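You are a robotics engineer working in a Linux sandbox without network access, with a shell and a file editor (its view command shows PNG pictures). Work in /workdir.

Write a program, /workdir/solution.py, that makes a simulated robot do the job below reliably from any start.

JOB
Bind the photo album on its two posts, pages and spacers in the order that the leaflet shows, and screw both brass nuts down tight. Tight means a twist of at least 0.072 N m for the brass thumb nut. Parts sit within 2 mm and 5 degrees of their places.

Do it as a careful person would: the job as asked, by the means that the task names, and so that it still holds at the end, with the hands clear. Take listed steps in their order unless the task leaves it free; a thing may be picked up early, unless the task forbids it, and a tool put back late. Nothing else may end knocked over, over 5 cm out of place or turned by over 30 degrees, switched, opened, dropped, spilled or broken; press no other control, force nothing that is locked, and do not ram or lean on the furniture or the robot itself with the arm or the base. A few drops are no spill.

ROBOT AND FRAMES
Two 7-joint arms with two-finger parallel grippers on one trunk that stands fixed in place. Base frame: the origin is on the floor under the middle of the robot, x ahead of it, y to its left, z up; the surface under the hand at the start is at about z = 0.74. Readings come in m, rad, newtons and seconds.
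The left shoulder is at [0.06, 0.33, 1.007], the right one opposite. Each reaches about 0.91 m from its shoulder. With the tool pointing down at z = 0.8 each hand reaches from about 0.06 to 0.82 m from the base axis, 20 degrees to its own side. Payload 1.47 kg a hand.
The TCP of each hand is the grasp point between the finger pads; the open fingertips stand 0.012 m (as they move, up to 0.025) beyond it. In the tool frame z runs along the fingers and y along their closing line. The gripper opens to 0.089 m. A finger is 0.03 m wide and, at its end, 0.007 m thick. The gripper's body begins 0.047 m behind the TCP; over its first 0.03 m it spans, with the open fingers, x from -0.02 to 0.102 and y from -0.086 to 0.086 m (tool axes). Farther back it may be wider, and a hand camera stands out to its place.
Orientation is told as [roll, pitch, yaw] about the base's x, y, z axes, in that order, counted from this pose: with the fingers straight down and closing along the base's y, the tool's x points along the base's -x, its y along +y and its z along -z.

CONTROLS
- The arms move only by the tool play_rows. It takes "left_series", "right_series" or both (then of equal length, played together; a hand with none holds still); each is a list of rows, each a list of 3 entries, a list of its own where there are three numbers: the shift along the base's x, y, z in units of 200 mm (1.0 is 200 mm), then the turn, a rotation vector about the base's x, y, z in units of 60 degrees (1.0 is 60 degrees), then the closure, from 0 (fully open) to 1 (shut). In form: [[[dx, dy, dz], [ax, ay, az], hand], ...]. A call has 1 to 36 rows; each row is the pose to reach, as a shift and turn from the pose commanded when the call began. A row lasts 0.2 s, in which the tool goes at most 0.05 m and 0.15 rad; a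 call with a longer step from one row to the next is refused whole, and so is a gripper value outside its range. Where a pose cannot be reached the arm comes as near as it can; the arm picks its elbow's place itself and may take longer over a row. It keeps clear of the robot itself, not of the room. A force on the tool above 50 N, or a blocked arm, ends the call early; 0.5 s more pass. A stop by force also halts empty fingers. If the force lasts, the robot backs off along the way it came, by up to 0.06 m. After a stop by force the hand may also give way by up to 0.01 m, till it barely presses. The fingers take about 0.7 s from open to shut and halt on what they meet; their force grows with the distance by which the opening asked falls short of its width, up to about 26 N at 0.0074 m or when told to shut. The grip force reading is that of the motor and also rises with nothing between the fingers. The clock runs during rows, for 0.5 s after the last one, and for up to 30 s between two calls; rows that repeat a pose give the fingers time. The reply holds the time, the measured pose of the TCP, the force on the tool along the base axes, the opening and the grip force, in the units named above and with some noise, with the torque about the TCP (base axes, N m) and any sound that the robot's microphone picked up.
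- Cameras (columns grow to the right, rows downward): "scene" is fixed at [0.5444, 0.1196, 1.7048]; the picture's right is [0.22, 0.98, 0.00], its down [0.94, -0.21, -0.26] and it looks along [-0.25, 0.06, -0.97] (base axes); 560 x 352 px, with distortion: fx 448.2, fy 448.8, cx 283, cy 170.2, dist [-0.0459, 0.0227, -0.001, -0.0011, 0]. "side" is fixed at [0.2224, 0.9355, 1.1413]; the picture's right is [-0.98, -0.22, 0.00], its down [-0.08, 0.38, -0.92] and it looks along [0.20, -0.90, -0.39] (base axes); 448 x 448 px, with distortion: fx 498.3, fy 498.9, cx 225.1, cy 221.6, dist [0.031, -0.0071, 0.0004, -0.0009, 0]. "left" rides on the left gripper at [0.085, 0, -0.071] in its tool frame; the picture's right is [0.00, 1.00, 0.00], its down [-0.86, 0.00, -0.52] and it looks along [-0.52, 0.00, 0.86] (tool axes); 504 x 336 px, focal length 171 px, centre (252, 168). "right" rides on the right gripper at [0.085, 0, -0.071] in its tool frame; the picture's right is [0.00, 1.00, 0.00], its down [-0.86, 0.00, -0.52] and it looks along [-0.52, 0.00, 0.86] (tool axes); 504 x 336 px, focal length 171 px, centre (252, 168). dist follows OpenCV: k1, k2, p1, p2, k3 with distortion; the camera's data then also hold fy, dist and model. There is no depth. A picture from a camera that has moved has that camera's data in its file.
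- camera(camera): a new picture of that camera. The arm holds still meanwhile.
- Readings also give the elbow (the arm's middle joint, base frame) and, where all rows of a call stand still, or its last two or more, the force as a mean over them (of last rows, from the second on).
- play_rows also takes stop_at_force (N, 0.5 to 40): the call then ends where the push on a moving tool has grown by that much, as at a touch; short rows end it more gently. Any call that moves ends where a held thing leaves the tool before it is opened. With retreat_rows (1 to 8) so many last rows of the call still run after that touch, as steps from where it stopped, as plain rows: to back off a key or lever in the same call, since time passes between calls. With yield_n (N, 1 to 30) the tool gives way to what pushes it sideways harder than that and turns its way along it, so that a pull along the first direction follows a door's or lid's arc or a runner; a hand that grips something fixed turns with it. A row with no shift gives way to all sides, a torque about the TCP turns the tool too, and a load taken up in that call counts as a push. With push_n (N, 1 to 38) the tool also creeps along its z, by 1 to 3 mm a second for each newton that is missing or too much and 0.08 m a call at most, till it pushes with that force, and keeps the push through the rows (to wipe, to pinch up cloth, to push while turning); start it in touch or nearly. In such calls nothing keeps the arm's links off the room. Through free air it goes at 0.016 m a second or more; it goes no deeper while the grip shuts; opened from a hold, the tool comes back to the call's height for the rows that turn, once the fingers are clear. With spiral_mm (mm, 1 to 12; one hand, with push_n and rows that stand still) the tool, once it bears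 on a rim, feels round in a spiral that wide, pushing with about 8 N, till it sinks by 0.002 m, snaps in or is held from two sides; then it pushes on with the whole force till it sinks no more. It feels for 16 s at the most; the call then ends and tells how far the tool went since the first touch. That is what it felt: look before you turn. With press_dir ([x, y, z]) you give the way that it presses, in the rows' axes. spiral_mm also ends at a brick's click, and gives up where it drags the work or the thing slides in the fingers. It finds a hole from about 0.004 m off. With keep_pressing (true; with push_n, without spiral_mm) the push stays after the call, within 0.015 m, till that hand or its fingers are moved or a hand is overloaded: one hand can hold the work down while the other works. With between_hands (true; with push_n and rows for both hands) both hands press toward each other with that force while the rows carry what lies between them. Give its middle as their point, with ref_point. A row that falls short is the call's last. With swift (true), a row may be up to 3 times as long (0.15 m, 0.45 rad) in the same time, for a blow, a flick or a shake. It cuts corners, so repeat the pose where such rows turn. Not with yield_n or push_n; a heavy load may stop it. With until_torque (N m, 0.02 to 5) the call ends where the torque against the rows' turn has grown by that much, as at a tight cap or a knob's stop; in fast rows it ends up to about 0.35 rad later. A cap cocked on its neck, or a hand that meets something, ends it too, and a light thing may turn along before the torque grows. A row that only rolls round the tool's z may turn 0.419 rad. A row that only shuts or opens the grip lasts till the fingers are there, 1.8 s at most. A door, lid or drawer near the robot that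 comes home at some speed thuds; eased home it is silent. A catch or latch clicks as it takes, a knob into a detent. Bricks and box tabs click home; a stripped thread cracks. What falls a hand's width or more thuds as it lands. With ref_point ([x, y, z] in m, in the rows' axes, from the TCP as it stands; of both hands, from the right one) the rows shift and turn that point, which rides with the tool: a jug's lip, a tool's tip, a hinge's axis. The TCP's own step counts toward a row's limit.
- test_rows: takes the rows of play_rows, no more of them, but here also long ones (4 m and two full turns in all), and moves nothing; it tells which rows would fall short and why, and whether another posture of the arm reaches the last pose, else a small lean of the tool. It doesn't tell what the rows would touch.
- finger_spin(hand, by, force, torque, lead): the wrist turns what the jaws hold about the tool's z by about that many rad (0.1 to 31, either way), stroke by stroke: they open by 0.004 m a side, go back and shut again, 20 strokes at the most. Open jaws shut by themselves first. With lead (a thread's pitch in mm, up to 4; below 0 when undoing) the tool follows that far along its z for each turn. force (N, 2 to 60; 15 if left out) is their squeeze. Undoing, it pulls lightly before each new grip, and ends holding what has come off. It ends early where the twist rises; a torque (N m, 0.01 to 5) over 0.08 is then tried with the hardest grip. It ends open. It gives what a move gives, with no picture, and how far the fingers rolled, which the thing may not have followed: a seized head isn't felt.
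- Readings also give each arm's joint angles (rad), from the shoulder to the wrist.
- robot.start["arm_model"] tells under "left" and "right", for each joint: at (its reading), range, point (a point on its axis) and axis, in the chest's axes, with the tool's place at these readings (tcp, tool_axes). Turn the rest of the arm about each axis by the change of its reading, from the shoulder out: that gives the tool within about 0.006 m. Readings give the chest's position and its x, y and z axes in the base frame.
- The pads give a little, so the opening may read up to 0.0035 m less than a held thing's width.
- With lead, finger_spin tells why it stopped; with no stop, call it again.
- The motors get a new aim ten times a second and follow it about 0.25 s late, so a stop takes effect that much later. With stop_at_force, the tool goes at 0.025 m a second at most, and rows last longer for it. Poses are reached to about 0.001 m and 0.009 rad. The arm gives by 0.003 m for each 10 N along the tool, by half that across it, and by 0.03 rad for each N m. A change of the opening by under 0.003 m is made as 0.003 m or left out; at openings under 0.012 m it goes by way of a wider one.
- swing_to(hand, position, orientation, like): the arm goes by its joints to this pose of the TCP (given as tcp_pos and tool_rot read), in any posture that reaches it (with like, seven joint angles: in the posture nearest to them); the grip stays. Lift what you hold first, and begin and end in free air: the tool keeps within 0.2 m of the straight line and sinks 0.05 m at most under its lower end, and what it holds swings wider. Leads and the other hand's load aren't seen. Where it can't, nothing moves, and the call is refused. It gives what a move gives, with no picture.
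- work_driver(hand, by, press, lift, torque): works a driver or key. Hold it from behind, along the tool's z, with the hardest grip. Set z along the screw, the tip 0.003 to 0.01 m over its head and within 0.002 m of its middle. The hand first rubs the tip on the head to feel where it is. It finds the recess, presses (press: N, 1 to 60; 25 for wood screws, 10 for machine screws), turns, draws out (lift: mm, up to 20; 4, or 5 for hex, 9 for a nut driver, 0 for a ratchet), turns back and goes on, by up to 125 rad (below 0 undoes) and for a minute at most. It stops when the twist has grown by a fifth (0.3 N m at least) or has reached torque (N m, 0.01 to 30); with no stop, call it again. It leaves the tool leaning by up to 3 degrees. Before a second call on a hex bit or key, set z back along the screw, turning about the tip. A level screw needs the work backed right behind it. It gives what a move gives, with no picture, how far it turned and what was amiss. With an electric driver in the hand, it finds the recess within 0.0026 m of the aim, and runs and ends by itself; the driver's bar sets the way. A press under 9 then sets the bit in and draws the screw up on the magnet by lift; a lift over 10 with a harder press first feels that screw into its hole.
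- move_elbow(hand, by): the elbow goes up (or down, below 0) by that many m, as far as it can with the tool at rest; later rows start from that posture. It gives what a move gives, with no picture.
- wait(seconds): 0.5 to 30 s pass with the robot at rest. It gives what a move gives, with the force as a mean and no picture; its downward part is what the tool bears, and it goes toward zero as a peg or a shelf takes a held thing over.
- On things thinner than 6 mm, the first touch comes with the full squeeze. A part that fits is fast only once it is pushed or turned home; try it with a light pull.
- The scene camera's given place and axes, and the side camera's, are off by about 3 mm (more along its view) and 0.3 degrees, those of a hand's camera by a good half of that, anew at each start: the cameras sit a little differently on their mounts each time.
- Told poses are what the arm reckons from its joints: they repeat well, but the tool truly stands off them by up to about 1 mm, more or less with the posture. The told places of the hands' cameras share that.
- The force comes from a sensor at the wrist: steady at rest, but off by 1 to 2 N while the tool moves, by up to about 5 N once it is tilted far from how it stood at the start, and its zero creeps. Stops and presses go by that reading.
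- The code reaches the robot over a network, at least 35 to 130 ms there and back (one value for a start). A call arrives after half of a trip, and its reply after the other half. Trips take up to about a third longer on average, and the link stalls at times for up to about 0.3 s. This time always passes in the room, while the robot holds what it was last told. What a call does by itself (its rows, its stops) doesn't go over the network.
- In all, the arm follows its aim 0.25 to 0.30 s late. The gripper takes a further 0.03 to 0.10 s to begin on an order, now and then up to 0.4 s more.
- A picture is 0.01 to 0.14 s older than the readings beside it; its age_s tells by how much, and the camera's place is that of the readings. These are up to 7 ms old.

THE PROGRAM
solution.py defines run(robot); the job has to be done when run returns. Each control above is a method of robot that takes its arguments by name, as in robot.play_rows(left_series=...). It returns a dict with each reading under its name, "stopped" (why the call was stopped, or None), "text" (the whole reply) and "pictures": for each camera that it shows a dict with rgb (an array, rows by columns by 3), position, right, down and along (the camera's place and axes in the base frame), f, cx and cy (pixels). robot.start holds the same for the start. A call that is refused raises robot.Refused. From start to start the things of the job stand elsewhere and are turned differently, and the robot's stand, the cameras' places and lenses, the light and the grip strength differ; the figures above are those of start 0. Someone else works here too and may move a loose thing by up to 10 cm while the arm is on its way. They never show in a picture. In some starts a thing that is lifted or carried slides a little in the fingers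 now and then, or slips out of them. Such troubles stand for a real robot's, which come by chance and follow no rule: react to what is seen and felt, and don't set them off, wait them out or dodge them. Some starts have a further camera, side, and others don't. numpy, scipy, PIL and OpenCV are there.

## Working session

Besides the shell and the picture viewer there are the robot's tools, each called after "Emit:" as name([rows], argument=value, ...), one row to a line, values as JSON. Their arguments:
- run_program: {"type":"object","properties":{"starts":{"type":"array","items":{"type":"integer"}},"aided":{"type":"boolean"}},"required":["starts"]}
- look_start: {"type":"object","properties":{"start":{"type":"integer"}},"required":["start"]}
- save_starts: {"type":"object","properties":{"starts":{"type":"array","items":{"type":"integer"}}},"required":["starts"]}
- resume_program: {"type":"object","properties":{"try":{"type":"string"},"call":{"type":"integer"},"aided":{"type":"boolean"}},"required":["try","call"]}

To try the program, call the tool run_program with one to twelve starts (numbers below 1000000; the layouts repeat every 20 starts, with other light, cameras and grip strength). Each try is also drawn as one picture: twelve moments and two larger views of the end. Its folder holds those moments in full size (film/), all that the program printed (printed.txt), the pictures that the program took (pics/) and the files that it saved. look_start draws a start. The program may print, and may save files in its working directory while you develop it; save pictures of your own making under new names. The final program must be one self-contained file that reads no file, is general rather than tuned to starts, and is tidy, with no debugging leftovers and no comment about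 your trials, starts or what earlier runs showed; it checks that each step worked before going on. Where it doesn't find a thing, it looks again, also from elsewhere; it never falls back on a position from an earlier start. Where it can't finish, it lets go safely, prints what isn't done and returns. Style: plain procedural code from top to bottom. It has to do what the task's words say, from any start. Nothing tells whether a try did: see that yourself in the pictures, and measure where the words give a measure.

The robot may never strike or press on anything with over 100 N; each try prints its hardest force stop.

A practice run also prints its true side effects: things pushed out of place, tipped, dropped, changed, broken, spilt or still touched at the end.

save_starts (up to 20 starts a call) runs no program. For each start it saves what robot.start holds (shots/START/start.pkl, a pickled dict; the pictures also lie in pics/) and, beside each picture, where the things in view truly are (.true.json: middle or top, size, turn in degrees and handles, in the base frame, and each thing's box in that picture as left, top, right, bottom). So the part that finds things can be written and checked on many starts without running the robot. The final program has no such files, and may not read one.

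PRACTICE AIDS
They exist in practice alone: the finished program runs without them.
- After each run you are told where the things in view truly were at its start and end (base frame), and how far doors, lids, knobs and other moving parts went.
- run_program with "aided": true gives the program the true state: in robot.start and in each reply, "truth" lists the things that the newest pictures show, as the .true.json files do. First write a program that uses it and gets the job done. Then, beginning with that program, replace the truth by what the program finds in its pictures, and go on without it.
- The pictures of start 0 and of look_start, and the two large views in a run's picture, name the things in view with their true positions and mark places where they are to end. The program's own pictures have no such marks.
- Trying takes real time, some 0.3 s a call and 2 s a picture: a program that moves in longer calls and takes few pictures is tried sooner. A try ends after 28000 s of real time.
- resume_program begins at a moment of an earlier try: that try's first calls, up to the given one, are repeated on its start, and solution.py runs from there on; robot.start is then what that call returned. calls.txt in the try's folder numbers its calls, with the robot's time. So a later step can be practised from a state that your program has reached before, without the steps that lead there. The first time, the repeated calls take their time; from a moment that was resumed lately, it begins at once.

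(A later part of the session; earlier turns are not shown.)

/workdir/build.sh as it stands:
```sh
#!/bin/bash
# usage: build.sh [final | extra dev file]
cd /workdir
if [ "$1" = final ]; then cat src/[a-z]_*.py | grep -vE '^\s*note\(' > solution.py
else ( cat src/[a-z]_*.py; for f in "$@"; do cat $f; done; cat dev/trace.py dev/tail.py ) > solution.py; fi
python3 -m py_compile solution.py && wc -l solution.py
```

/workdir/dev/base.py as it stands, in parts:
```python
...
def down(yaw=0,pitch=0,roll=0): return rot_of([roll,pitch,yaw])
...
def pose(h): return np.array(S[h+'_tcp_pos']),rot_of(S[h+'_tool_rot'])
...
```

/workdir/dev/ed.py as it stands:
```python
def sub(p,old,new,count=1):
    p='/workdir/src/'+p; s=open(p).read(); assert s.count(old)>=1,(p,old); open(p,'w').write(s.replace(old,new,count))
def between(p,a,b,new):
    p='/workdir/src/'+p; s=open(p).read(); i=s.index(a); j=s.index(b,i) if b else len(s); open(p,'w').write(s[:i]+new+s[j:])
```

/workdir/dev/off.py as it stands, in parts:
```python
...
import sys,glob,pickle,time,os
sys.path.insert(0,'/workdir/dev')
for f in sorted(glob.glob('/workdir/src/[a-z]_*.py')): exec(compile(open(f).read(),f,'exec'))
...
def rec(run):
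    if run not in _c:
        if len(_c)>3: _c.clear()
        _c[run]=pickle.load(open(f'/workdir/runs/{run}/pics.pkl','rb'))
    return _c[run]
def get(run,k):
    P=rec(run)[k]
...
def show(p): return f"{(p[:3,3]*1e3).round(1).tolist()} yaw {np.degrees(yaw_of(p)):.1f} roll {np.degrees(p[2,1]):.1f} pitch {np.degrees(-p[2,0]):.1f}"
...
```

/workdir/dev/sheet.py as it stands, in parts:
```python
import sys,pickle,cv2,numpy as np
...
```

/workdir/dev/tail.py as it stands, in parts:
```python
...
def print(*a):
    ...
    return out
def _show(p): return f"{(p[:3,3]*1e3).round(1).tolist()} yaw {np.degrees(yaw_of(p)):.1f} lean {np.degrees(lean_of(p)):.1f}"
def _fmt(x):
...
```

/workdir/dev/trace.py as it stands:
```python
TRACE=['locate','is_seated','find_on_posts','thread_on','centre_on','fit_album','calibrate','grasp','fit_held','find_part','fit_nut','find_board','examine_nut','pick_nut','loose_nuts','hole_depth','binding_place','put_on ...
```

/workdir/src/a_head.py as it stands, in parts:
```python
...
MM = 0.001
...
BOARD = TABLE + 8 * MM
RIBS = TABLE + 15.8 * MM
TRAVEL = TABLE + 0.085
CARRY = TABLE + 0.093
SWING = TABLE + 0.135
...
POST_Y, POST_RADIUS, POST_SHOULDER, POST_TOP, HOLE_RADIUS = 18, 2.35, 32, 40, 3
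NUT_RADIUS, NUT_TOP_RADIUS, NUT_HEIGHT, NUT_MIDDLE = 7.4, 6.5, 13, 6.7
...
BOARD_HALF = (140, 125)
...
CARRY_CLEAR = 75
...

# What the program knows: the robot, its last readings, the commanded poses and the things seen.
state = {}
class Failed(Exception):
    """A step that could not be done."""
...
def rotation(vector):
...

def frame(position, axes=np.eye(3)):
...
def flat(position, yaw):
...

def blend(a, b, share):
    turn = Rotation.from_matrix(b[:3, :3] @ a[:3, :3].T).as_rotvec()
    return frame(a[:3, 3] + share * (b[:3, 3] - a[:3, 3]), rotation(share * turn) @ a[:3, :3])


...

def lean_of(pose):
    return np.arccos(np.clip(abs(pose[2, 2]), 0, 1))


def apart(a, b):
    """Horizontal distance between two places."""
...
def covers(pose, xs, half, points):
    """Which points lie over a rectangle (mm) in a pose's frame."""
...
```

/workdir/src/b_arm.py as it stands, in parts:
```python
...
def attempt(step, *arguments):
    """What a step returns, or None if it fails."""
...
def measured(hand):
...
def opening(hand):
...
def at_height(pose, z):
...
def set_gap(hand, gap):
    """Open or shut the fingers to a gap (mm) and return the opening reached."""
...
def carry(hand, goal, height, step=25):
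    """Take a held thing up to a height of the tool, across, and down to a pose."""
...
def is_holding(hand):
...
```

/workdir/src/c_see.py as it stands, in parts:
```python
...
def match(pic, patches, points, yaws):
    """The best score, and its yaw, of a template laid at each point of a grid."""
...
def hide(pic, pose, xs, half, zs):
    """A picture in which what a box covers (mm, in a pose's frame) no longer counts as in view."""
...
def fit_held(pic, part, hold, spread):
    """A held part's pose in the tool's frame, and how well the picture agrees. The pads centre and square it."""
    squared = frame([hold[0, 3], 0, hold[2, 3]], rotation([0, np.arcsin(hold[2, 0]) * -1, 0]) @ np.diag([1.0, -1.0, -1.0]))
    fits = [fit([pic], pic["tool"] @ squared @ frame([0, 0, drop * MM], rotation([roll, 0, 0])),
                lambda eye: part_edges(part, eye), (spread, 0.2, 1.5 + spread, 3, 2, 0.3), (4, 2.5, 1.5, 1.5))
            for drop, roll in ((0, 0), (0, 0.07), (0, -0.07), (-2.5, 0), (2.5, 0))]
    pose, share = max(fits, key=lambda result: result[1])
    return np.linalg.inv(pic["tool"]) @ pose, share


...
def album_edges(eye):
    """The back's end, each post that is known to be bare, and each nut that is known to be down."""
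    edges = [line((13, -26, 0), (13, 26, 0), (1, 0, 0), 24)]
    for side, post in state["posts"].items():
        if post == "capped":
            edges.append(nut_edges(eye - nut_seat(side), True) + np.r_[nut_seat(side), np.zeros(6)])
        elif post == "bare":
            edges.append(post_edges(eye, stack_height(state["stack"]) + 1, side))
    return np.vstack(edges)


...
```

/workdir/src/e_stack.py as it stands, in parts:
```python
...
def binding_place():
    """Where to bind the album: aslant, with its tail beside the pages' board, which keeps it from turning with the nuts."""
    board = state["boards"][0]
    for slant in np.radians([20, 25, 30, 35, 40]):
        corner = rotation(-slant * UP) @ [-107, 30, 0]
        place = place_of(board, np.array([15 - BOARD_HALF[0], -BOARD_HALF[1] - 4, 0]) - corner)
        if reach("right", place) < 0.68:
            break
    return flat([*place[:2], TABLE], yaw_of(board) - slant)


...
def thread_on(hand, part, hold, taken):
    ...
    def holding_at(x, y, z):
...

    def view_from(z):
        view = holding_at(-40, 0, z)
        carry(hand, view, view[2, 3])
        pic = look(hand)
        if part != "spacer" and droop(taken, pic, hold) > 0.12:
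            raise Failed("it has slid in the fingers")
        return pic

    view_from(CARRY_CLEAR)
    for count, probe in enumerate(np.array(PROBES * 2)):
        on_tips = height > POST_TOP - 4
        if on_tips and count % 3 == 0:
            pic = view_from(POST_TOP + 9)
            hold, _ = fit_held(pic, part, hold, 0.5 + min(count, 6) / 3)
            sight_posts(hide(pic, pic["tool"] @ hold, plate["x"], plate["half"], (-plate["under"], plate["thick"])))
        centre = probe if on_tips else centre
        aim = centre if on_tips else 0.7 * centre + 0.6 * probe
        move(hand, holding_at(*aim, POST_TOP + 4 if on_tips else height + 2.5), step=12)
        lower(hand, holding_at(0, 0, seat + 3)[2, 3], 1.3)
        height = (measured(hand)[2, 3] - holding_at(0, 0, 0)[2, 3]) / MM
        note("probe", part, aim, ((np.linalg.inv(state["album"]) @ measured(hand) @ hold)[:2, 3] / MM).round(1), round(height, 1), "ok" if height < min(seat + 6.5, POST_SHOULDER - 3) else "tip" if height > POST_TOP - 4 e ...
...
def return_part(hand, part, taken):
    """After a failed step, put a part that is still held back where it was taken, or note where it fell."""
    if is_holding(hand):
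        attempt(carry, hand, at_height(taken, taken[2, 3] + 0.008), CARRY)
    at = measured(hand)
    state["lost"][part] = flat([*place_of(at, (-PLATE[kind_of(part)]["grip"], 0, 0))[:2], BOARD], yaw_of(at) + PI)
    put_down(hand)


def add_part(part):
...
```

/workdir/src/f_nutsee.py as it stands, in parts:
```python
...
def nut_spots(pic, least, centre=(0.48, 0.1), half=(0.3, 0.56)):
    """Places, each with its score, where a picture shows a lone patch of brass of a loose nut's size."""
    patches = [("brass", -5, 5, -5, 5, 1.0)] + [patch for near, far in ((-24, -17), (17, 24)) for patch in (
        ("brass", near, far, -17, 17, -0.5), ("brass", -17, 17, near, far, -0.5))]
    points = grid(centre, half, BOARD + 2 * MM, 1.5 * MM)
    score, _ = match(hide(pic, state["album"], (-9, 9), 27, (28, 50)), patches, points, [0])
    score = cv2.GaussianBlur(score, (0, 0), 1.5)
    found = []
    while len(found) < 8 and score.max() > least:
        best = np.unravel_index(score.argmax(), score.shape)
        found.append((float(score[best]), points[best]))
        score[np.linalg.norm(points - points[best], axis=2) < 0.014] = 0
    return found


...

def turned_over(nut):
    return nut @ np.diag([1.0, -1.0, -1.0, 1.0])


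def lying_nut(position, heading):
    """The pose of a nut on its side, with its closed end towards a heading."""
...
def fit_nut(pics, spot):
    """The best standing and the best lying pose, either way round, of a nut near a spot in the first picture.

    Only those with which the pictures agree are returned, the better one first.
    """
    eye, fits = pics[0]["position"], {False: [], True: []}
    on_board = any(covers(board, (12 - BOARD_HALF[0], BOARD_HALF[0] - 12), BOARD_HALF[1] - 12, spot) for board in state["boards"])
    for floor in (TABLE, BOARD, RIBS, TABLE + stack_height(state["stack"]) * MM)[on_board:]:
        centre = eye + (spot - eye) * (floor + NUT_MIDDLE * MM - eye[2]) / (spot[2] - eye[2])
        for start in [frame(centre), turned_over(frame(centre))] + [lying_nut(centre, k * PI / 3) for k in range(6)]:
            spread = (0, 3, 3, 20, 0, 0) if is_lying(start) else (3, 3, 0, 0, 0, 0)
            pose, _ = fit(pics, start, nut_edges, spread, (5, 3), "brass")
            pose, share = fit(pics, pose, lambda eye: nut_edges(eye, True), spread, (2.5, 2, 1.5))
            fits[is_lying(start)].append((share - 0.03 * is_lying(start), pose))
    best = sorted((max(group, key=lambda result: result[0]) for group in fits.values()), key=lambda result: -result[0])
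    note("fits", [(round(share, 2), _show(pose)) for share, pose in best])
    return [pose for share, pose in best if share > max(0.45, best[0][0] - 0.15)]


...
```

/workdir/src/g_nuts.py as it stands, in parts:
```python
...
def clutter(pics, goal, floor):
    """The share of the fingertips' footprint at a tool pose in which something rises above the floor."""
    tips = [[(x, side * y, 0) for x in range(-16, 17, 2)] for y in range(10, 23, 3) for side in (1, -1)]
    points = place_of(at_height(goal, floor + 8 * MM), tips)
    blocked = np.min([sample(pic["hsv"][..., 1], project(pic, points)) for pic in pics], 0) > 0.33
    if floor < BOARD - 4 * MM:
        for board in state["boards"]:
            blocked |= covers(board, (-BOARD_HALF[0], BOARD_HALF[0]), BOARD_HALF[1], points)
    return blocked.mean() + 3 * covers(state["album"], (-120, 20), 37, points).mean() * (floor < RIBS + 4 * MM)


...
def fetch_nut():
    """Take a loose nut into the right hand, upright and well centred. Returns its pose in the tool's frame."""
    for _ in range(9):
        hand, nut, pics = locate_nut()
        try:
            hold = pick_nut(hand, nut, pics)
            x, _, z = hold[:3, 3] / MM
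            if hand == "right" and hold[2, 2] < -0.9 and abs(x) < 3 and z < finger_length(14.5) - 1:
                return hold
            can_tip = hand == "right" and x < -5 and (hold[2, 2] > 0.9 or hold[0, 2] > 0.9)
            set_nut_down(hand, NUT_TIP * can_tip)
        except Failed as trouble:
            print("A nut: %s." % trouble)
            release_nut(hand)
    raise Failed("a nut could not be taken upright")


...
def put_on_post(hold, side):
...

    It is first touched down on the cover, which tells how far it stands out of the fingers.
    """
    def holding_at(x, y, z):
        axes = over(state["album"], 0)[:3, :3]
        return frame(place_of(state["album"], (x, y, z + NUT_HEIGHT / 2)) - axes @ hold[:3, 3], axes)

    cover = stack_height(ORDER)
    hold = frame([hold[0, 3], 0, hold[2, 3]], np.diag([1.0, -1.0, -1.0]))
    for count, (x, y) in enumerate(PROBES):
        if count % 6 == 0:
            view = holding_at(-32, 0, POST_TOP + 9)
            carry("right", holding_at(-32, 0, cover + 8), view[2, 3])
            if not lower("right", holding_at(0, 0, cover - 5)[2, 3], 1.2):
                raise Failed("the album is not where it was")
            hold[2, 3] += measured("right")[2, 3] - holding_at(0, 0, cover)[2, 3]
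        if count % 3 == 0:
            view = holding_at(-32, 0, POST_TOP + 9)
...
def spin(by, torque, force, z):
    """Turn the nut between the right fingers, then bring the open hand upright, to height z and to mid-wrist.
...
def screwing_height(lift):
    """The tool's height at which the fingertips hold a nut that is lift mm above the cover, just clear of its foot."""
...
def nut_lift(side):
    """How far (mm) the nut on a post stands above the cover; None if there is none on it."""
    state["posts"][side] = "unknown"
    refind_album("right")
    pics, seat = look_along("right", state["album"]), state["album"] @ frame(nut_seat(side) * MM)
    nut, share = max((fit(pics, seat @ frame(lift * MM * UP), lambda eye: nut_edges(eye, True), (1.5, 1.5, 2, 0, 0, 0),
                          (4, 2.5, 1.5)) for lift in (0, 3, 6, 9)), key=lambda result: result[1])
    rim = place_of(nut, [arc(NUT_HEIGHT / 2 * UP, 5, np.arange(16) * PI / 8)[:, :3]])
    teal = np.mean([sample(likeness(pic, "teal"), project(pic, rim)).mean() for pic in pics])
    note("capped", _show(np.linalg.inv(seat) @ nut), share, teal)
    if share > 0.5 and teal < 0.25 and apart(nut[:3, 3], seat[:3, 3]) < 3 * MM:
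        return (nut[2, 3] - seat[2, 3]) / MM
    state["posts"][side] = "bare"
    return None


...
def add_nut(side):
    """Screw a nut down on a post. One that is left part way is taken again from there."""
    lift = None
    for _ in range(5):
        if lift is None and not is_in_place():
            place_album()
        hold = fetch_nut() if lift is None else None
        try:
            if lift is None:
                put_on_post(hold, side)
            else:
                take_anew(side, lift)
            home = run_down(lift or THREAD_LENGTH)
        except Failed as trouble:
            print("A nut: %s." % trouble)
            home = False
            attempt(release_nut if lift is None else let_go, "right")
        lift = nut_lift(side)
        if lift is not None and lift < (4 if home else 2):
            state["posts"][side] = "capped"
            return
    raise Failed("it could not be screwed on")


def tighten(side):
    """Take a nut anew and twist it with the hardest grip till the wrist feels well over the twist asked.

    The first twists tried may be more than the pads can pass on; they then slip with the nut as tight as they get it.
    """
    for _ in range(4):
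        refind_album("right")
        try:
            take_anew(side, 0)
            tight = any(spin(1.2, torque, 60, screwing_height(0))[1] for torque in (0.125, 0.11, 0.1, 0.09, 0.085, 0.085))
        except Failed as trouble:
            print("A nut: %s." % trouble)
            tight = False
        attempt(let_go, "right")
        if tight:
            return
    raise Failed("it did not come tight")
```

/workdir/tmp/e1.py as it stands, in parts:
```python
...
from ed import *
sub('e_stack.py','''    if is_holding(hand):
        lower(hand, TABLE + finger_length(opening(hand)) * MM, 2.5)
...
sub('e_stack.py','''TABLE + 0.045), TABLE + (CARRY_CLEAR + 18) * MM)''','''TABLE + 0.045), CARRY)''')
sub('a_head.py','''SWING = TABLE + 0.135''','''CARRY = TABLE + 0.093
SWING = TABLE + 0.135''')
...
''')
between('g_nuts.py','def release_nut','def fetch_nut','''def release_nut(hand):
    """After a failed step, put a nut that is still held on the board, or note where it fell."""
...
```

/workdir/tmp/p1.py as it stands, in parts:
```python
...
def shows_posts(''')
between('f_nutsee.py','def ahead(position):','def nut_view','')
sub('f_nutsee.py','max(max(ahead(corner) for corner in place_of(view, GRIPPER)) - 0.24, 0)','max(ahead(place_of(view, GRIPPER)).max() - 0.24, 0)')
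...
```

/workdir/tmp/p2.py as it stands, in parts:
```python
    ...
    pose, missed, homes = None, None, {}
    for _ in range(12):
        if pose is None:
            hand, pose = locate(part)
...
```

```bash
cd /workdir && cat runs/0{2[5-9],3*,41}_start*/printed.txt | grep -E "left the tool|slid in" | sed -E 's/stopped in row [0-9]+ \((left|right) hand\)://; s/; the comm.*//' | sort | uniq -c; ls -d runs/0{2[5-9],3*,41}_start* | wc -l
```

```text
      5  the held thing left the tool
      1 <run_path>.Failed:  the held thing left the tool
      5 A nut:  the held thing left the tool
      6 The album:  the held thing left the tool
      2 The blue:  the held thing left the tool
      2 The blue: it has slid in the fingers.
      7 The cover:  the held thing left the tool
      2 The green:  the held thing left the tool
      2 The orange:  the held thing left the tool
      1 The orange: it has slid in the fingers.
      2 The red:  the held thing left the tool
      1 The red: it has slid in the fingers.
      3 The spacer:  the held thing left the tool
58
```

```bash
cd /workdir && cat > tmp/e2.py <<'EOF'
import sys; sys.path.insert(0,'/workdir/dev')
from ed import *
sub('e_stack.py','''    def view_from(z):
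        view = holding_at(-40, 0, z)
        carry(hand, view, view[2, 3])
''','''    def view_from(view):
        carry(hand, view, view[2, 3])
''')
sub('e_stack.py','''    view_from(CARRY_CLEAR)
''','''    high = holding_at(-40, 0, CARRY_CLEAR)
    view_from(at_height(state["aim"][hand], high[2, 3]))
    view_from(high)
''')
sub('e_stack.py','''view_from(POST_TOP + 9)''','''view_from(holding_at(-40, 0, POST_TOP + 9))''')
sub('e_stack.py','''    """After a failed step, put a part that is still held back where it was taken, or note where it fell."""
    if is_holding(hand):
        attempt(carry, hand, at_height(taken, taken[2, 3] + 0.008), CARRY)
''','''    """After a failed step, put a part that is still held back where it was taken, or note where it fell.

    It is carried high, as its tail may hang down.
    """
    if is_holding(hand):
        away = apart(state["aim"][hand][:3, 3], taken[:3, 3]) > 0.01
        attempt(carry, hand, at_height(taken, taken[2, 3] + 0.008), SWING if away else TRAVEL)
''')
sub('f_nutsee.py','''    score, _ = match(hide(pic, state["album"], (-9, 9), 27, (28, 50)), patches, points, [0])
''','''    for side, post in state["posts"].items():
        radius, top = (POST_RADIUS, POST_TOP) if post == "bare" else (NUT_RADIUS + 1.5, 50)
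        pic = hide(pic, state["album"] @ frame([0, side * POST_Y * MM, 0]), (-radius, radius), radius, (28, top))
    score, _ = match(pic, patches, points, [0])
''')
sub('g_nuts.py','''    return blocked.mean() + 3 * covers(state["album"], (-120, 20), 37, points).mean() * (floor < RIBS + 4 * MM)
''','''    xs, half = ((-120, 20), 37) if floor < RIBS + 4 * MM else ((-5, 5), POST_Y + 5)
    return blocked.mean() + 3 * covers(state["album"], xs, half, points).mean()
''')
EOF
python3 tmp/e2.py && cat > tmp/t2.py <<'EOF'
exec(open('/workdir/dev/off.py').read())
run='041_start45'
state['boards']=[flat([0.44,0.385,BOARD],0),flat([0.446,-0.039,BOARD],0)]
for k in (82,83,84):
    p=get(run,k); state['posts']={1:'bare',-1:'bare'}
    print(k,[(round(s,2),(q*1e3).round(0)) for s,q in nut_spots(p,0.2,state['album'][:3,3],(0.13,0.13))])
pics=[get(run,k) for k in (84,82,83)]
spot=nut_spots(pics[0],0.3,state['album'][:3,3],(0.13,0.13))[0][1]
note=print; _show=show
print([show(x) for x in fit_nut(pics,spot)])
# surveys at the nut stage in earlier runs: are there new false spots?
import glob
for d in sorted(glob.glob('/workdir/runs/041_start*')+glob.glob('/workdir/runs/033_start*')):
    r=os.path.basename(d); R=rec(r)
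    ks=[k for k,P in enumerate(R) if 'survey<locate_nut' in P['tag']]
    for k in ks[:3]:
        p=get(r,k); state['posts']={1:'bare',-1:'bare'}
        print(r,k,p['camera'],[(round(s,2),int(apart(q,state['album'][:3,3])*1e3)) for s,q in nut_spots(p,0.14) if apart(q,state['album'][:3,3])<0.07])
EOF
python3 tmp/t2.py
```

```text
82 [(0.98, array([383., 216., 750.])), (0.33, array([395., 208., 750.]))]
83 [(0.97, array([393., 211., 750.]))]
84 [(0.99, array([378., 205., 750.]))]
fits [(np.float64(0.72), '[403.1, 206.3, 777.9] yaw 0.0 roll 0.0 pitch 0.0'), (np.float64(0.59), '[401.9, 207.0, 777.9] yaw 63.5 roll -0.0 pitch 57.3')]
['[403.1, 206.3, 777.9] yaw 0.0 roll 0.0 pitch 0.0', '[401.9, 207.0, 777.9] yaw 63.5 roll -0.0 pitch 57.3']
033_start11 82 left []
033_start11 83 right [(0.23, 30)]
033_start11 84 scene []
033_start14 76 left []
033_start14 77 right []
033_start14 78 scene []
033_start15 79 left []
033_start15 80 right [(0.15, 32), (0.15, 59)]
033_start15 81 scene []
033_start16 63 left []
033_start16 64 right [(0.21, 35), (0.17, 47)]
033_start16 65 scene []
033_start17 65 left [(0.22, 24)]
033_start17 66 right []
033_start17 67 scene []
033_start18 64 left []
033_start18 65 right [(0.17, 27)]
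033_start18 66 scene []
033_start8 72 left []
033_start8 73 right [(0.22, 22), (0.2, 30)]
033_start8 74 scene []
041_start42 64 left []
041_start42 65 right [(0.14, 32)]
041_start42 66 scene []
041_start43 65 left []
041_start43 66 right [(0.17, 31)]
041_start43 67 scene []
041_start44 74 left []
041_start44 75 right [(0.18, 33), (0.18, 57)]
041_start44 76 scene []
041_start45 73 left []
041_start45 74 right [(0.19, 33), (0.16, 46)]
041_start45 75 scene []
041_start46 77 left []
041_start46 78 right [(0.17, 34), (0.16, 56)]
041_start46 79 scene []
041_start47 121 left []
041_start47 122 right [(0.14, 27)]
041_start47 123 scene []
```

```bash
cd /workdir && cat > dev/e11.py <<'EOF'


# ---- stress test: drop each nut twice, mostly over the album
import sys as _sys
_rng=None; _count={}; _left=[None]
_move=move; _pop=put_on_post
def put_on_post(hold, side):
    global _rng
    if _rng is None: _rng=np.random.default_rng(int(abs(state["now"]["left_tcp_pos"][0])*1e5+abs(state["now"]["right_tcp_pos"][1])*1e4)+_SEED)
    _count[side]=_count.get(side,0)+1
    _left[0]=(_rng.integers(2,7),_rng.uniform(0.3,1)) if _count[side]<=2 else None
    try: return _pop(hold, side)
    finally: _left[0]=None
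def move(hand, goal, step=30, **options):
    if _left[0] and hand=='right' and not options and is_holding(hand):
        k,share=_left[0]; _left[0]=(k-1,share)
        if k<=1:
            _left[0]=None
            _move(hand, blend(state["aim"][hand],goal,share), step)
            gap=state["gap"][hand]; set_gap(hand,opening(hand)+4); set_gap(hand,gap)
            note("DROP",_show(np.linalg.inv(state["album"])@measured(hand)))
            raise Failed("test drop")
    return _move(hand, goal, step, **options)
_SEED=0
EOF
./build.sh dev/e11.py
```

```text
1707 solution.py
```

Emit:
run_program(starts=[48,49,50,51], aided=true)

```text
start 48: the program ran to its end; ended at 1363 s after 691 calls; force stops 0; side effects: none; picture: runs/042_start48/film.png
truly, at the start (base frame, m): album back middle [0.535, 0.195, 0.76], turned -98.0 degrees; lake page middle [0.553, 0.33, 0.759], turned -90.0 degrees; spacer strip middle [0.58, 0.025, 0.757], turned -90.0 degrees; poppies page middle [0.417, 0.44, 0.759], turned -90.0 degrees; spacer strip middle [0.525, 0.025, 0.757], turned -90.0 degrees; sunset page middle [0.553, 0.44, 0.759], turned -90.0 degrees; spacer strip middle [0.47, 0.025, 0.757], turned -90.0 degrees; daisies page middle [0.417, 0.33, 0.759], turned -90.0 degrees; album cover middle [0.535, -0.09, 0.756], turned -90.0 degrees; brass thumb nut middle [0.487, -0.033, 0.754], turned 131.0 degrees; brass thumb nut middle [0.378, -0.158, 0.754], turned -140.0 degrees; album cover board middle [0.49, -0.035, 0.748], turned -90.0 degrees; cardboard base middle [0.532, -0.25, 0.745], turned 84.0 degrees; album page board middle [0.49, 0.385, 0.748], turned -90.0 degrees; photo album leaflet middle [0.784, 0.091, 0.873], turned -94.0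 degrees
truly, at the end (base frame, m): album back middle [0.407, 0.208, 0.76], turned -109.0 degrees; lake page middle [0.402, 0.21, 0.749], turned -109.0 degrees; spacer strip middle [0.451, 0.194, 0.75], turned -109.0 degrees; poppies page middle [0.402, 0.21, 0.754], turned -109.0 degrees; spacer strip middle [0.451, 0.193, 0.755], turned -109.0 degrees; sunset page middle [0.402, 0.211, 0.76], turned -109.0 degrees; spacer strip middle [0.451, 0.193, 0.761], turned -109.0 degrees; daisies page middle [0.402, 0.211, 0.765], turned -109.0 degrees; album cover middle [0.407, 0.21, 0.768], turned -109.0 degrees; brass thumb nut middle [0.446, 0.176, 0.778], turned 23.0 degrees; brass thumb nut middle [0.457, 0.21, 0.778], turned 101.0 degrees; cardboard base middle [0.532, -0.25, 0.745], turned 84.0 degrees; album page board middle [0.49, 0.385, 0.748], turned -90.0 degrees; album cover board middle [0.49, -0.035, 0.748], turned -90.0 degrees
A nut: test drop.
A nut: stopped in row 5 (right hand): the held thing left the tool; the commanded pose is now the measured one.
A nut: stopped in row 9 (right hand): the held thing left the tool; the commanded pose is now the measured one.
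A nut: stopped in row 6 (right hand): the held thing left the tool; the commanded pose is now the measured one.
A nut: test drop.
A nut: test drop.
The album is bound and both nuts are tight.
clock 1363 cpu 33 pics 154

start 49: the program ran to its end; ended at 1239 s after 623 calls; force stops 0; side effects: none; picture: runs/042_start49/film.png
truly, at the start (base frame, m): album back middle [0.48, 0.055, 0.76], turned 80.0 degrees; lake page middle [0.503, 0.23, 0.759], turned -90.0 degrees; spacer strip middle [0.53, -0.075, 0.757], turned -90.0 degrees; poppies page middle [0.367, 0.34, 0.759], turned -90.0 degrees; spacer strip middle [0.475, -0.075, 0.757], turned -90.0 degrees; sunset page middle [0.503, 0.34, 0.759], turned -90.0 degrees; spacer strip middle [0.42, -0.075, 0.757], turned -90.0 degrees; daisies page middle [0.367, 0.23, 0.759], turned -90.0 degrees; album cover middle [0.485, -0.19, 0.756], turned -90.0 degrees; brass thumb nut middle [0.328, -0.095, 0.754], turned 142.0 degrees; brass thumb nut middle [0.379, -0.282, 0.746], turned -167.0 degrees; cardboard base middle [0.447, -0.348, 0.745], turned 93.0 degrees; album page board middle [0.44, 0.285, 0.748], turned -90.0 degrees; photo album leaflet middle [0.72, 0.016, 0.873], turned -89.0 degrees; album cover board middle [0.44, -0.135, 0.748], turned -90.0 degrees
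truly, at the end (base frame, m): album back middle [0.365, 0.101, 0.76], turned -118.0 degrees; lake page middle [0.36, 0.103, 0.749], turned -117.0 degrees; spacer strip middle [0.407, 0.08, 0.761], turned -117.0 degrees; poppies page middle [0.36, 0.103, 0.754], turned -117.0 degrees; spacer strip middle [0.407, 0.08, 0.755], turned -117.0 degrees; sunset page middle [0.36, 0.103, 0.76], turned -117.0 degrees; spacer strip middle [0.407, 0.08, 0.75], turned -117.0 degrees; daisies page middle [0.361, 0.104, 0.765], turned -117.0 degrees; album cover middle [0.365, 0.101, 0.768], turned -117.0 degrees; brass thumb nut middle [0.415, 0.095, 0.778], turned 22.0 degrees; brass thumb nut middle [0.399, 0.063, 0.778], turned 99.0 degrees; cardboard base middle [0.447, -0.348, 0.745], turned 93.0 degrees; album cover board middle [0.44, -0.135, 0.748], turned -90.0 degrees; album page board middle [0.44, 0.286, 0.748], turned -90.0 degrees
A nut: test drop.
A nut: test drop.
A nut: test drop.
A nut: test drop.
The album is bound and both nuts are tight.
clock 1239 cpu 31 pics 138

start 50: the program ran to its end; ended at 1251 s after 635 calls; force stops 0; side effects: none; picture: runs/042_start50/film.png
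truly, at the start (base frame, m): album back middle [0.379, 0.067, 0.76], turned -118.0 degrees; lake page middle [0.529, 0.237, 0.759], turned -87.0 degrees; spacer strip middle [0.53, -0.075, 0.757], turned -90.0 degrees; poppies page middle [0.388, 0.34, 0.759], turned -87.0 degrees; spacer strip middle [0.475, -0.075, 0.757], turned -90.0 degrees; sunset page middle [0.524, 0.347, 0.759], turned -87.0 degrees; spacer strip middle [0.42, -0.075, 0.757], turned -90.0 degrees; daisies page middle [0.393, 0.23, 0.759], turned -87.0 degrees; album cover middle [0.485, -0.19, 0.756], turned -90.0 degrees; brass thumb nut middle [0.305, -0.252, 0.754], turned -122.0 degrees; brass thumb nut middle [0.563, 0.001, 0.747], turned 7.0 degrees; cardboard base middle [0.461, -0.343, 0.745], turned 90.0 degrees; album cover board middle [0.44, -0.135, 0.748], turned -90.0 degrees; album page board middle [0.463, 0.289, 0.748], turned -87.0 degrees
truly, at the end (base frame, m): album back middle [0.389, 0.106, 0.76], turned -107.0 degrees; lake page middle [0.384, 0.107, 0.749], turned -107.0 degrees; spacer strip middle [0.433, 0.093, 0.761], turned -107.0 degrees; poppies page middle [0.384, 0.107, 0.754], turned -107.0 degrees; spacer strip middle [0.433, 0.092, 0.755], turned -107.0 degrees; sunset page middle [0.383, 0.107, 0.76], turned -107.0 degrees; spacer strip middle [0.433, 0.092, 0.75], turned -107.0 degrees; daisies page middle [0.384, 0.108, 0.765], turned -108.0 degrees; album cover middle [0.389, 0.107, 0.768], turned -108.0 degrees; brass thumb nut middle [0.428, 0.075, 0.778], turned -167.0 degrees; brass thumb nut middle [0.439, 0.109, 0.778], turned 143.0 degrees; cardboard base middle [0.461, -0.343, 0.745], turned 90.0 degrees; album cover board middle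 [0.44, -0.135, 0.748], turned -90.0 degrees; album page board middle [0.463, 0.289, 0.748], turned -87.0 degrees
A nut: test drop.
A nut: the fingers missed what they were to take.
A nut: test drop.
A nut: the fingers came down on something.
A nut: test drop.
The album is bound and both nuts are tight.
clock 1251 cpu 31 pics 141

start 51: the program ran to its end; ended at 1302 s after 676 calls; force stops 0; side effects: none; picture: runs/042_start51/film.png
truly, at the start (base frame, m): album back middle [0.548, 0.169, 0.76], turned 151.0 degrees; lake page middle [0.553, 0.33, 0.759], turned -90.0 degrees; spacer strip middle [0.58, 0.025, 0.757], turned -90.0 degrees; poppies page middle [0.417, 0.44, 0.759], turned -90.0 degrees; spacer strip middle [0.525, 0.025, 0.757], turned -90.0 degrees; sunset page middle [0.553, 0.44, 0.759], turned -90.0 degrees; spacer strip middle [0.47, 0.025, 0.757], turned -90.0 degrees; daisies page middle [0.417, 0.33, 0.759], turned -90.0 degrees; album cover middle [0.535, -0.09, 0.756], turned -90.0 degrees; brass thumb nut middle [0.43, -0.126, 0.754], turned 15.0 degrees; brass thumb nut middle [0.352, 0.098, 0.746], turned 16.0 degrees; cardboard base middle [0.475, -0.245, 0.745], turned 94.0 degrees; album cover board middle [0.49, -0.035, 0.748], turned -90.0 degrees; album page board middle [0.49, 0.385, 0.748], turned -90.0 degrees
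truly, at the end (base frame, m): album back middle [0.409, 0.204, 0.76], turned -113.0 degrees; lake page middle [0.404, 0.206, 0.749], turned -112.0 degrees; spacer strip middle [0.452, 0.187, 0.75], turned -112.0 degrees; poppies page middle [0.404, 0.206, 0.754], turned -112.0 degrees; spacer strip middle [0.452, 0.186, 0.755], turned -113.0 degrees; sunset page middle [0.404, 0.206, 0.76], turned -112.0 degrees; spacer strip middle [0.452, 0.186, 0.761], turned -112.0 degrees; daisies page middle [0.404, 0.206, 0.765], turned -112.0 degrees; album cover middle [0.409, 0.204, 0.768], turned -112.0 degrees; brass thumb nut middle [0.459, 0.203, 0.778], turned -71.0 degrees; brass thumb nut middle [0.445, 0.17, 0.778], turned 84.0 degrees; cardboard base middle [0.475, -0.245, 0.745], turned 94.0 degrees; album page board middle [0.49, 0.386, 0.748], turned -90.0 degrees; album cover board middle [0.493, -0.036, 0.748], turned -90.0 degrees
A nut: test drop.
A nut: test drop.
A nut: test drop.
A nut: test drop.
The album is bound and both nuts are tight.
clock 1302 cpu 32 pics 145
```

```bash
cd /workdir; for d in runs/042_start*; do echo == $d; grep -E "^# (DROP|PRINT|examine_nut|capped)" $d/log.txt | sed -E 's/\(pic, pic, pic\)//' | cut -c1-150; done
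```

```text
== runs/042_start48
# examine_nut ['right'] -> ([378.0, -158.3, 754.7] yaw -0.0 lean 0.0, ) | true [378.0, -158.0, 754.0] yaw -50.0 lean 0.0 tilt 0
# DROP [-12.9, 10.8, 74.1] yaw 179.5 lean 0.2
# PRINT A nut: test drop.
# capped [-0.9, 1.6, 0.8] yaw 0.0 lean 0.0 0.4838709677419355 0.3460395
# examine_nut ['right'] -> ([445.5, 209.2, 777.9] yaw -0.0 lean 0.0, ) | true [446.0, 209.0, 778.0] yaw -74.0 lean 0.0 tilt 0
# examine_nut ['right'] -> ([406.1, -13.6, 754.7] yaw -0.0 lean 0.0, ) | true [406.0, -14.0, 754.0] yaw -50.0 lean 0.0 tilt 0
# PRINT A nut: stopped in row 5 (right hand): the held thing left the tool; the commanded pose is now the measured one.
# capped [-0.9, 0.9, 3.6] yaw -0.0 lean 0.0 0.3978494623655914 0.6068876
# examine_nut ['right'] -> ([407.6, -13.2, 754.7] yaw -0.0 lean 0.0, ) | true [407.0, -13.0, 754.0] yaw -53.0 lean 0.0 tilt 0
# PRINT A nut: stopped in row 9 (right hand): the held thing left the tool; the commanded pose is now the measured one.
# capped [-0.6, 0.5, 5.9] yaw 0.0 lean 0.0 0.40860215053763443 0.61126107
# examine_nut ['right'] -> ([449.8, 144.0, 746.7] yaw -180.0 lean 0.0, ) | true [450.0, 144.0, 746.0] yaw 38.0 lean 0.0 tilt 180
# PRINT A nut: stopped in row 6 (right hand): the held thing left the tool; the commanded pose is now the measured one.
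# examine_nut ['right'] -> ([424.3, 69.1, 754.7] yaw -180.0 lean 0.0, ) | true [424.0, 69.0, 754.0] yaw 83.0 lean 0.0 tilt 180
# examine_nut ['right'] -> ([411.4, -28.1, 754.7] yaw -60.1 lean 90.0, ) | true [412.0, -28.0, 755.0] yaw -59.0 lean 0.0 tilt 90
# examine_nut ['right'] -> ([412.9, -26.0, 754.7] yaw -0.0 lean 0.0, ) | true [413.0, -26.0, 754.0] yaw -117.0 lean 0.0 tilt 0
# capped [0.0, 0.3, 0.1] yaw 0.0 lean 0.0 0.6881720430107527 0.0
# examine_nut ['right'] -> ([487.2, -33.2, 754.7] yaw -0.0 lean 0.0, ) | true [487.0, -33.0, 754.0] yaw -139.0 lean 0.0 tilt 0
# DROP [-32.0, -0.1, 77.3] yaw 180.0 lean 0.1
# PRINT A nut: test drop.
# capped [0.1, -0.6, 4.1] yaw -0.0 lean 0.0 0.3655913978494624 0.5745785
# examine_nut ['right'] -> ([422.2, 205.1, 777.9] yaw -0.0 lean 0.0, ) | true [422.0, 205.0, 778.0] yaw -159.0 lean 0.0 tilt 0
# examine_nut ['right'] -> ([415.3, -14.1, 754.7] yaw -0.0 lean 0.0, ) | true [415.0, -14.0, 754.0] yaw 165.0 lean 0.0 tilt 0
# DROP [-32.7, 0.0, 77.4] yaw 179.9 lean 0.3
# PRINT A nut: test drop.
# capped [-0.5, -0.5, 0.4] yaw -0.0 lean 0.0 0.3978494623655914 0.55723536
# examine_nut ['right'] -> ([424.6, 203.5, 777.9] yaw -0.0 lean 0.0, ) | true [424.0, 204.0, 778.0] yaw 154.0 lean 0.0 tilt 0
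# capped [-0.0, -0.7, -0.3] yaw 0.0 lean 0.0 0.7849462365591398 0.0
# PRINT The album is bound and both nuts are tight.
== runs/042_start49
# examine_nut ['right'] -> ([328.1, -94.6, 754.7] yaw -0.0 lean 0.0, ) | true [328.0, -95.0, 754.0] yaw -128.0 lean 0.0 tilt 0
# DROP [-32.2, 0.3, 76.9] yaw 179.9 lean 0.3
# PRINT A nut: test drop.
# capped [-1.4, -0.1, 9.0] yaw -0.0 lean 0.0 0.32608695652173914 0.8897481
# examine_nut ['right'] -> ([377.7, 100.8, 777.9] yaw -0.0 lean 0.0, ) | true [377.0, 101.0, 778.0] yaw -140.0 lean 0.0 tilt 0
# DROP [-31.0, 0.0, 73.3] yaw -179.9 lean 0.0
# PRINT A nut: test drop.
# capped [-1.6, 0.2, 6.9] yaw 0.0 lean 0.0 0.33695652173913043 0.9077897
# examine_nut ['right'] -> ([377.5, 100.5, 777.9] yaw -0.0 lean 0.0, ) | true [377.0, 100.0, 778.0] yaw -175.0 lean 0.0 tilt 0
# capped [-0.5, 0.3, -0.6] yaw -0.0 lean 0.0 0.7741935483870968 0.0
# examine_nut ['right'] -> ([378.7, -282.2, 746.7] yaw -180.0 lean 0.0, ) | true [379.0, -282.0, 746.0] yaw -77.0 lean 0.0 tilt 180
# examine_nut ['right'] -> ([356.0, -114.2, 754.7] yaw -180.0 lean 0.0, ) | true [356.0, -115.0, 754.0] yaw 17.0 lean 0.0 tilt 180
# examine_nut ['right'] -> ([362.7, -128.0, 754.7] yaw -60.3 lean 90.0, ) | true [363.0, -128.0, 755.0] yaw -62.0 lean 0.0 tilt 87
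# examine_nut ['right'] -> ([363.0, -128.8, 754.7] yaw -0.0 lean 0.0, ) | true [363.0, -129.0, 754.0] yaw -85.0 lean 0.0 tilt 0
# DROP [-27.7, -11.6, 76.2] yaw -178.7 lean 0.3
# PRINT A nut: test drop.
# capped [-1.3, 0.5, 9.4] yaw -0.0 lean 0.0 0.25806451612903225 0.87696815
# examine_nut ['right'] -> ([377.9, 88.6, 777.9] yaw -0.0 lean 0.0, ) | true [378.0, 89.0, 778.0] yaw -101.0 lean 0.0 tilt 0
# DROP [-32.3, -0.0, 72.3] yaw 179.9 lean 0.1
# PRINT A nut: test drop.
# capped [-1.4, -0.5, 6.5] yaw 0.0 lean 0.0 0.21505376344086022 0.87159574
# examine_nut ['right'] -> ([377.1, 102.4, 777.9] yaw -0.0 lean 0.0, ) | true [377.0, 102.0, 778.0] yaw -87.0 lean 0.0 tilt 0
# capped [-0.1, -0.4, -0.8] yaw 0.0 lean 0.0 0.8085106382978723 0.0
# PRINT The album is bound and both nuts are tight.
== runs/042_start50
# examine_nut ['right'] -> ([562.5, 0.8, 746.7] yaw 90.6 lean 90.0, ) | true [563.0, 1.0, 747.0] yaw 97.0 lean 0.0 tilt 87
# examine_nut ['right'] -> ([361.4, -127.7, 754.7] yaw -0.0 lean 0.0, ) | true [362.0, -129.0, 754.0] yaw 10.0 lean 0.0 tilt 0
# DROP [-31.7, 1.1, 69.5] yaw 179.8 lean 0.1
# PRINT A nut: test drop.
# capped [-1.1, 0.9, 4.4] yaw 0.0 lean 0.0 0.22580645161290322 0.8070855
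# examine_nut ['right'] -> ([407.9, 106.5, 777.9] yaw -0.0 lean 0.0, ) | true [409.0, 105.0, 778.0] yaw -1.0 lean 0.0 tilt 0
# PRINT A nut: the fingers missed what they were to take.
# examine_nut ['right'] -> ([363.4, -113.7, 754.7] yaw -58.3 lean 90.0, ) | true [364.0, -115.0, 755.0] yaw -56.0 lean 0.0 tilt 87
# examine_nut ['right'] -> ([361.0, -127.0, 754.7] yaw -0.0 lean 0.0, ) | true [361.0, -128.0, 754.0] yaw -31.0 lean 0.0 tilt 0
# DROP [-32.0, 0.5, 77.7] yaw -179.9 lean 0.2
# PRINT A nut: test drop.
# capped [0.0, 1.1, 3.3] yaw 0.0 lean 0.0 0.23655913978494625 0.76854503
# examine_nut ['right'] -> ([406.8, 105.8, 777.9] yaw -0.0 lean 0.0, ) | true [408.0, 105.0, 778.0] yaw -51.0 lean 0.0 tilt 0
# PRINT A nut: the fingers came down on something.
# examine_nut ['right'] -> ([414.1, 99.0, 777.9] yaw -0.0 lean 0.0, ) | true [415.0, 97.0, 779.0] yaw -66.0 lean 0.0 tilt 87
# examine_nut ['right'] -> ([363.0, -113.5, 754.7] yaw -89.5 lean 90.0, ) | true [363.0, -114.0, 755.0] yaw -92.0 lean 0.0 tilt 87
# examine_nut ['right'] -> ([361.7, -127.6, 754.7] yaw -0.0 lean 0.0, ) | true [362.0, -128.0, 754.0] yaw -82.0 lean 0.0 tilt 0
# capped [0.1, 0.2, 0.6] yaw 0.0 lean 0.0 0.7526881720430108 0.0
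# examine_nut ['right'] -> ([304.8, -251.2, 754.7] yaw -0.0 lean 0.0, ) | true [305.0, -252.0, 754.0] yaw -32.0 lean 0.0 tilt 0
# DROP [0.2, -17.0, 74.7] yaw -179.8 lean 0.1
# PRINT A nut: test drop.
# capped [0.0, -0.6, 4.7] yaw 0.0 lean 0.0 0.7741935483870968 0.0
# capped [-0.5, -0.8, -0.7] yaw 0.0 lean 0.0 0.8387096774193549 0.0
# PRINT The album is bound and both nuts are tight.
== runs/042_start51
# examine_nut ['right'] -> ([430.1, -124.9, 754.7] yaw -0.0 lean 0.0, ) | true [430.0, -126.0, 754.0] yaw 105.0 lean 0.0 tilt 0
# DROP [-31.8, 0.1, 73.4] yaw 179.9 lean 0.2
# PRINT A nut: test drop.
# capped [-1.4, 0.5, 6.1] yaw 0.0 lean 0.0 0.1935483870967742 0.43214506
# examine_nut ['right'] -> ([424.1, 202.1, 777.9] yaw -0.0 lean 0.0, ) | true [424.0, 201.0, 778.0] yaw 77.0 lean 0.0 tilt 0
# DROP [-8.0, 12.6, 72.7] yaw -180.0 lean 0.2
# PRINT A nut: test drop.
# capped [-0.7, 0.3, 9.2] yaw 0.0 lean 0.0 0.41935483870967744 0.18182857
# examine_nut ['right'] -> ([450.5, 206.8, 777.9] yaw -0.0 lean 0.0, ) | true [450.0, 205.0, 778.0] yaw 33.0 lean 0.0 tilt 0
# examine_nut ['right'] -> ([407.9, -12.4, 754.7] yaw -0.0 lean 0.0, ) | true [408.0, -13.0, 754.0] yaw 76.0 lean 0.0 tilt 0
# capped [0.3, 0.3, 0.5] yaw 0.0 lean 0.0 0.8279569892473119 0.0
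# examine_nut ['right'] -> ([352.2, 99.4, 746.7] yaw -0.0 lean 0.0, ) | true [352.0, 98.0, 746.0] yaw 106.0 lean 0.0 tilt 0
# DROP [-41.2, -45.2, 76.6] yaw 166.1 lean 0.2
# PRINT A nut: test drop.
# capped [-0.3, 0.2, 3.7] yaw -0.0 lean 0.0 0.16129032258064516 0.42271549
# examine_nut ['right'] -> ([395.8, 161.3, 746.7] yaw -0.0 lean 0.0, ) | true [396.0, 160.0, 746.0] yaw 134.0 lean 0.0 tilt 0
# examine_nut ['right'] -> ([413.0, -12.3, 754.7] yaw -0.0 lean 0.0, ) | true [413.0, -13.0, 754.0] yaw 75.0 lean 0.0 tilt 0
# DROP [-3.3, -16.3, 73.0] yaw 179.9 lean 0.1
# PRINT A nut: test drop.
# capped [-1.2, -0.3, 8.0] yaw 0.0 lean 0.0 0.3617021276595745 0.1313951
# examine_nut ['right'] -> ([436.9, 179.1, 777.9] yaw 122.6 lean 90.0, ) | true [437.0, 178.0, 779.0] yaw 113.0 lean 0.0 tilt 86
# examine_nut ['right'] -> ([413.4, -11.9, 754.7] yaw -2.4 lean 90.0, ) | true [413.0, -13.0, 755.0] yaw -9.0 lean 0.0 tilt 87
# examine_nut ['right'] -> ([413.1, -25.5, 754.7] yaw -0.0 lean 0.0, ) | true [413.0, -26.0, 754.0] yaw -129.0 lean 0.0 tilt 0
# capped [0.4, -0.1, 0.1] yaw 0.0 lean 0.0 0.8494623655913979 0.0
# PRINT The album is bound and both nuts are tight.
```

```bash
cd /workdir && grep -h "# capped" runs/0{3*,4*}_start*/log.txt | awk '{printf "%.2f %.2f\n", $(NF-1), $NF}' | sort -n | awk '{printf "%s/%s ", $1, $2} END {print ""}'; ./build.sh final; awk 'length>120 {print FILENAME": "FNR": "length}' solution.py; python3 - <<'EOF'
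import re,ast
s=open('/workdir/solution.py').read()
t=ast.parse(s)
names=[n.name for n in t.body if isinstance(n,(ast.FunctionDef,ast.ClassDef))]
for n in t.body:
    if isinstance(n,ast.Assign):
        for x in ast.walk(n.targets[0]):
            if isinstance(x,ast.Name): names.append(x.id)
print([n for n in names if len(re.findall(r'\b'+n+r'\b',s))<2])
EOF
python3 -m pyflakes solution.py 2>/dev/null; ls -l --time-style=full-iso runs/042_start*/printed.txt runs/041_start*/printed.txt | awk '{print $7,$9}'; uptime
```

```text
0.00/0.66 0.00/0.67 0.00/0.67 0.00/0.69 0.00/0.71 0.00/0.75 0.00/0.75 0.00/0.76 0.00/0.78 0.00/0.78 0.00/0.83 0.00/0.84 0.13/0.68 0.16/0.42 0.18/0.45 0.18/0.55 0.19/0.43 0.19/0.53 0.20/0.49 0.21/0.40 0.22/0.87 0.23/0.81 0.24/0.77 0.25/0.62 0.26/0.88 0.26/0.91 0.30/0.42 0.33/0.89 0.33/0.90 0.34/0.91 0.35/0.45 0.36/0.13 0.37/0.57 0.38/0.43 0.39/0.49 0.40/0.56 0.40/0.61 0.41/0.31 0.41/0.54 0.41/0.61 0.42/0.18 0.48/0.35 0.69/0.00 0.70/0.00 0.72/0.00 0.72/0.00 0.73/0.00 0.74/0.00 0.75/0.00 0.75/0.00 0.76/0.00 0.77/0.00 0.77/0.00 0.77/0.00 0.77/0.00 0.78/0.00 0.78/0.00 0.78/0.00 0.78/0.00 0.78/0.00 0.78/0.00 0.78/0.00 0.78/0.00 0.78/0.00 0.79/0.00 0.80/0.00 0.80/0.00 0.80/0.00 0.81/0.00 0.81/0.00 0.81/0.00 0.81/0.00 0.82/0.00 0.82/0.00 0.82/0.00 0.83/0.00 0.83/0.00 0.83/0.00 0.84/0.00 0.84/0.00 0.84/0.00 0.85/0.00 
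1585 solution.py
solution.py: 683: 123
solution.py: 894: 124
solution.py: 1025: 122
solution.py: 1233: 130
solution.py: 1533: 122
['lean_of']
02:25:51.541860301 runs/041_start42/printed.txt
02:22:54.600140622 runs/041_start43/printed.txt
02:28:09.154461299 runs/041_start44/printed.txt
02:19:41.363529045 runs/041_start45/printed.txt
02:23:44.492100738 runs/041_start46/printed.txt
02:33:21.630126819 runs/041_start47/printed.txt
03:29:14.782058998 runs/042_start48/printed.txt
03:27:12.357112733 runs/042_start49/printed.txt
03:26:59.912220412 runs/042_start50/printed.txt
03:28:50.953934815 runs/042_start51/printed.txt
 03:32:44 up 12:42,  0 users,  load average: 0.01, 0.02, 0.00
```

```bash
cd /workdir && for n in 683 894 1025 1233 1533; do sed -n "${n}p" solution.py; done; cat > tmp/e3.py <<'EOF'
import sys; sys.path.insert(0,'/workdir/dev')
from ed import *
sub('a_head.py','''def lean_of(pose):
    return np.arccos(np.clip(abs(pose[2, 2]), 0, 1))


''','')
sub('c_see.py','''    squared = frame([hold[0, 3], 0, hold[2, 3]], rotation([0, np.arcsin(hold[2, 0]) * -1, 0]) @ np.diag([1.0, -1.0, -1.0]))
''','''    squared = turned_over(frame([hold[0, 3], 0, hold[2, 3]], rotation([0, -np.arcsin(hold[2, 0]), 0])))
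''')
sub('f_nutsee.py','''def turned_over(nut):
    return nut @ np.diag([1.0, -1.0, -1.0, 1.0])


''','')
sub('a_head.py','''def blend(a, b, share):''','''def turned_over(pose):
    return pose @ np.diag([1.0, -1.0, -1.0, 1.0])


def blend(a, b, share):''')
sub('g_nuts.py','''    hold = frame([hold[0, 3], 0, hold[2, 3]], np.diag([1.0, -1.0, -1.0]))
''','''    hold = turned_over(frame([hold[0, 3], 0, hold[2, 3]]))
''')
sub('f_nutsee.py','''    on_board = any(covers(board, (12 - BOARD_HALF[0], BOARD_HALF[0] - 12), BOARD_HALF[1] - 12, spot) for board in state["boards"])
''','''    x, y = np.subtract(BOARD_HALF, 12)
    on_board = any(covers(board, (-x, x), y, spot) for board in state["boards"])
''')
sub('e_stack.py','''    """Where to bind the album: aslant, with its tail beside the pages' board, which keeps it from turning with the nuts."""
''','''    """Where to bind the album: aslant, with its tail by the pages' board, which keeps it from turning with the nuts."""
''')
sub('g_nuts.py','''            tight = any(spin(1.2, torque, 60, screwing_height(0))[1] for torque in (0.125, 0.11, 0.1, 0.09, 0.085, 0.085))
''','''            tight = any(spin(1.2, twist, 60, screwing_height(0))[1] for twist in TWISTS)
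''')
sub('a_head.py','''# What the program knows''','''# Twists (N m) at which a nut is tightened, in turn, till one is reached.
TWISTS = (0.125, 0.11, 0.1, 0.09, 0.085, 0.085)

# What the program knows''')
sub('g_nuts.py','share > 0.5 and teal < 0.25','share > 0.55 and teal < 0.1')
sub('g_nuts.py','''    lift = None
    for _ in range(5):''','''    lift = None
    for _ in range(8):''')
sub('g_nuts.py','''    for _ in range(9):
        hand, nut, pics''','''    for _ in range(12):
        hand, nut, pics''')
EOF
python3 tmp/e3.py; sed -i 's/^def _show(p)/def lean_of(pose): return np.arccos(np.clip(abs(pose[2, 2]), 0, 1))\ndef _show(p)/' dev/tail.py; ./build.sh final; awk 'length>120 {print FNR": "$0}' solution.py
```

```text
    squared = frame([hold[0, 3], 0, hold[2, 3]], rotation([0, np.arcsin(hold[2, 0]) * -1, 0]) @ np.diag([1.0, -1.0, -1.0]))
    """Where to bind the album: aslant, with its tail beside the pages' board, which keeps it from turning with the nuts."""
    """Ways to take a part that lies awkwardly: x and y (mm) of the place, the turn of the fingers, and the width (mm)."""
    on_board = any(covers(board, (12 - BOARD_HALF[0], BOARD_HALF[0] - 12), BOARD_HALF[1] - 12, spot) for board in state["boards"])
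            tight = any(spin(1.2, torque, 60, screwing_height(0))[1] for torque in (0.125, 0.11, 0.1, 0.09, 0.085, 0.085))
1585 solution.py
1028:     """Ways to take a part that lies awkwardly: x and y (mm) of the place, the turn of the fingers, and the width (mm)."""
```

```bash
cd /workdir && python3 - <<'EOF'
import sys; sys.path.insert(0,'/workdir/dev')
from ed import *
sub('e_stack.py','''"""Ways to take a part that lies awkwardly: x and y (mm) of the place, the turn of the fingers, and the width (mm)."""''','''"""Ways to take a part that lies awkwardly: the place's x and y (mm), the fingers' turn, and the width (mm)."""''')
EOF
./build.sh final; grep -nE "note\(|_show|true_poses|truth|open\(" solution.py; awk 'length>120' solution.py; tail -c 200 solution.py | od -c | tail -3; cp solution.py dev/final_v1.py
```

```text
1585 solution.py
0000260       "   .   "   )  \n                   c   l   e   a   r   _
0000300   h   a   n   d   s   (   )  \n
0000310
```

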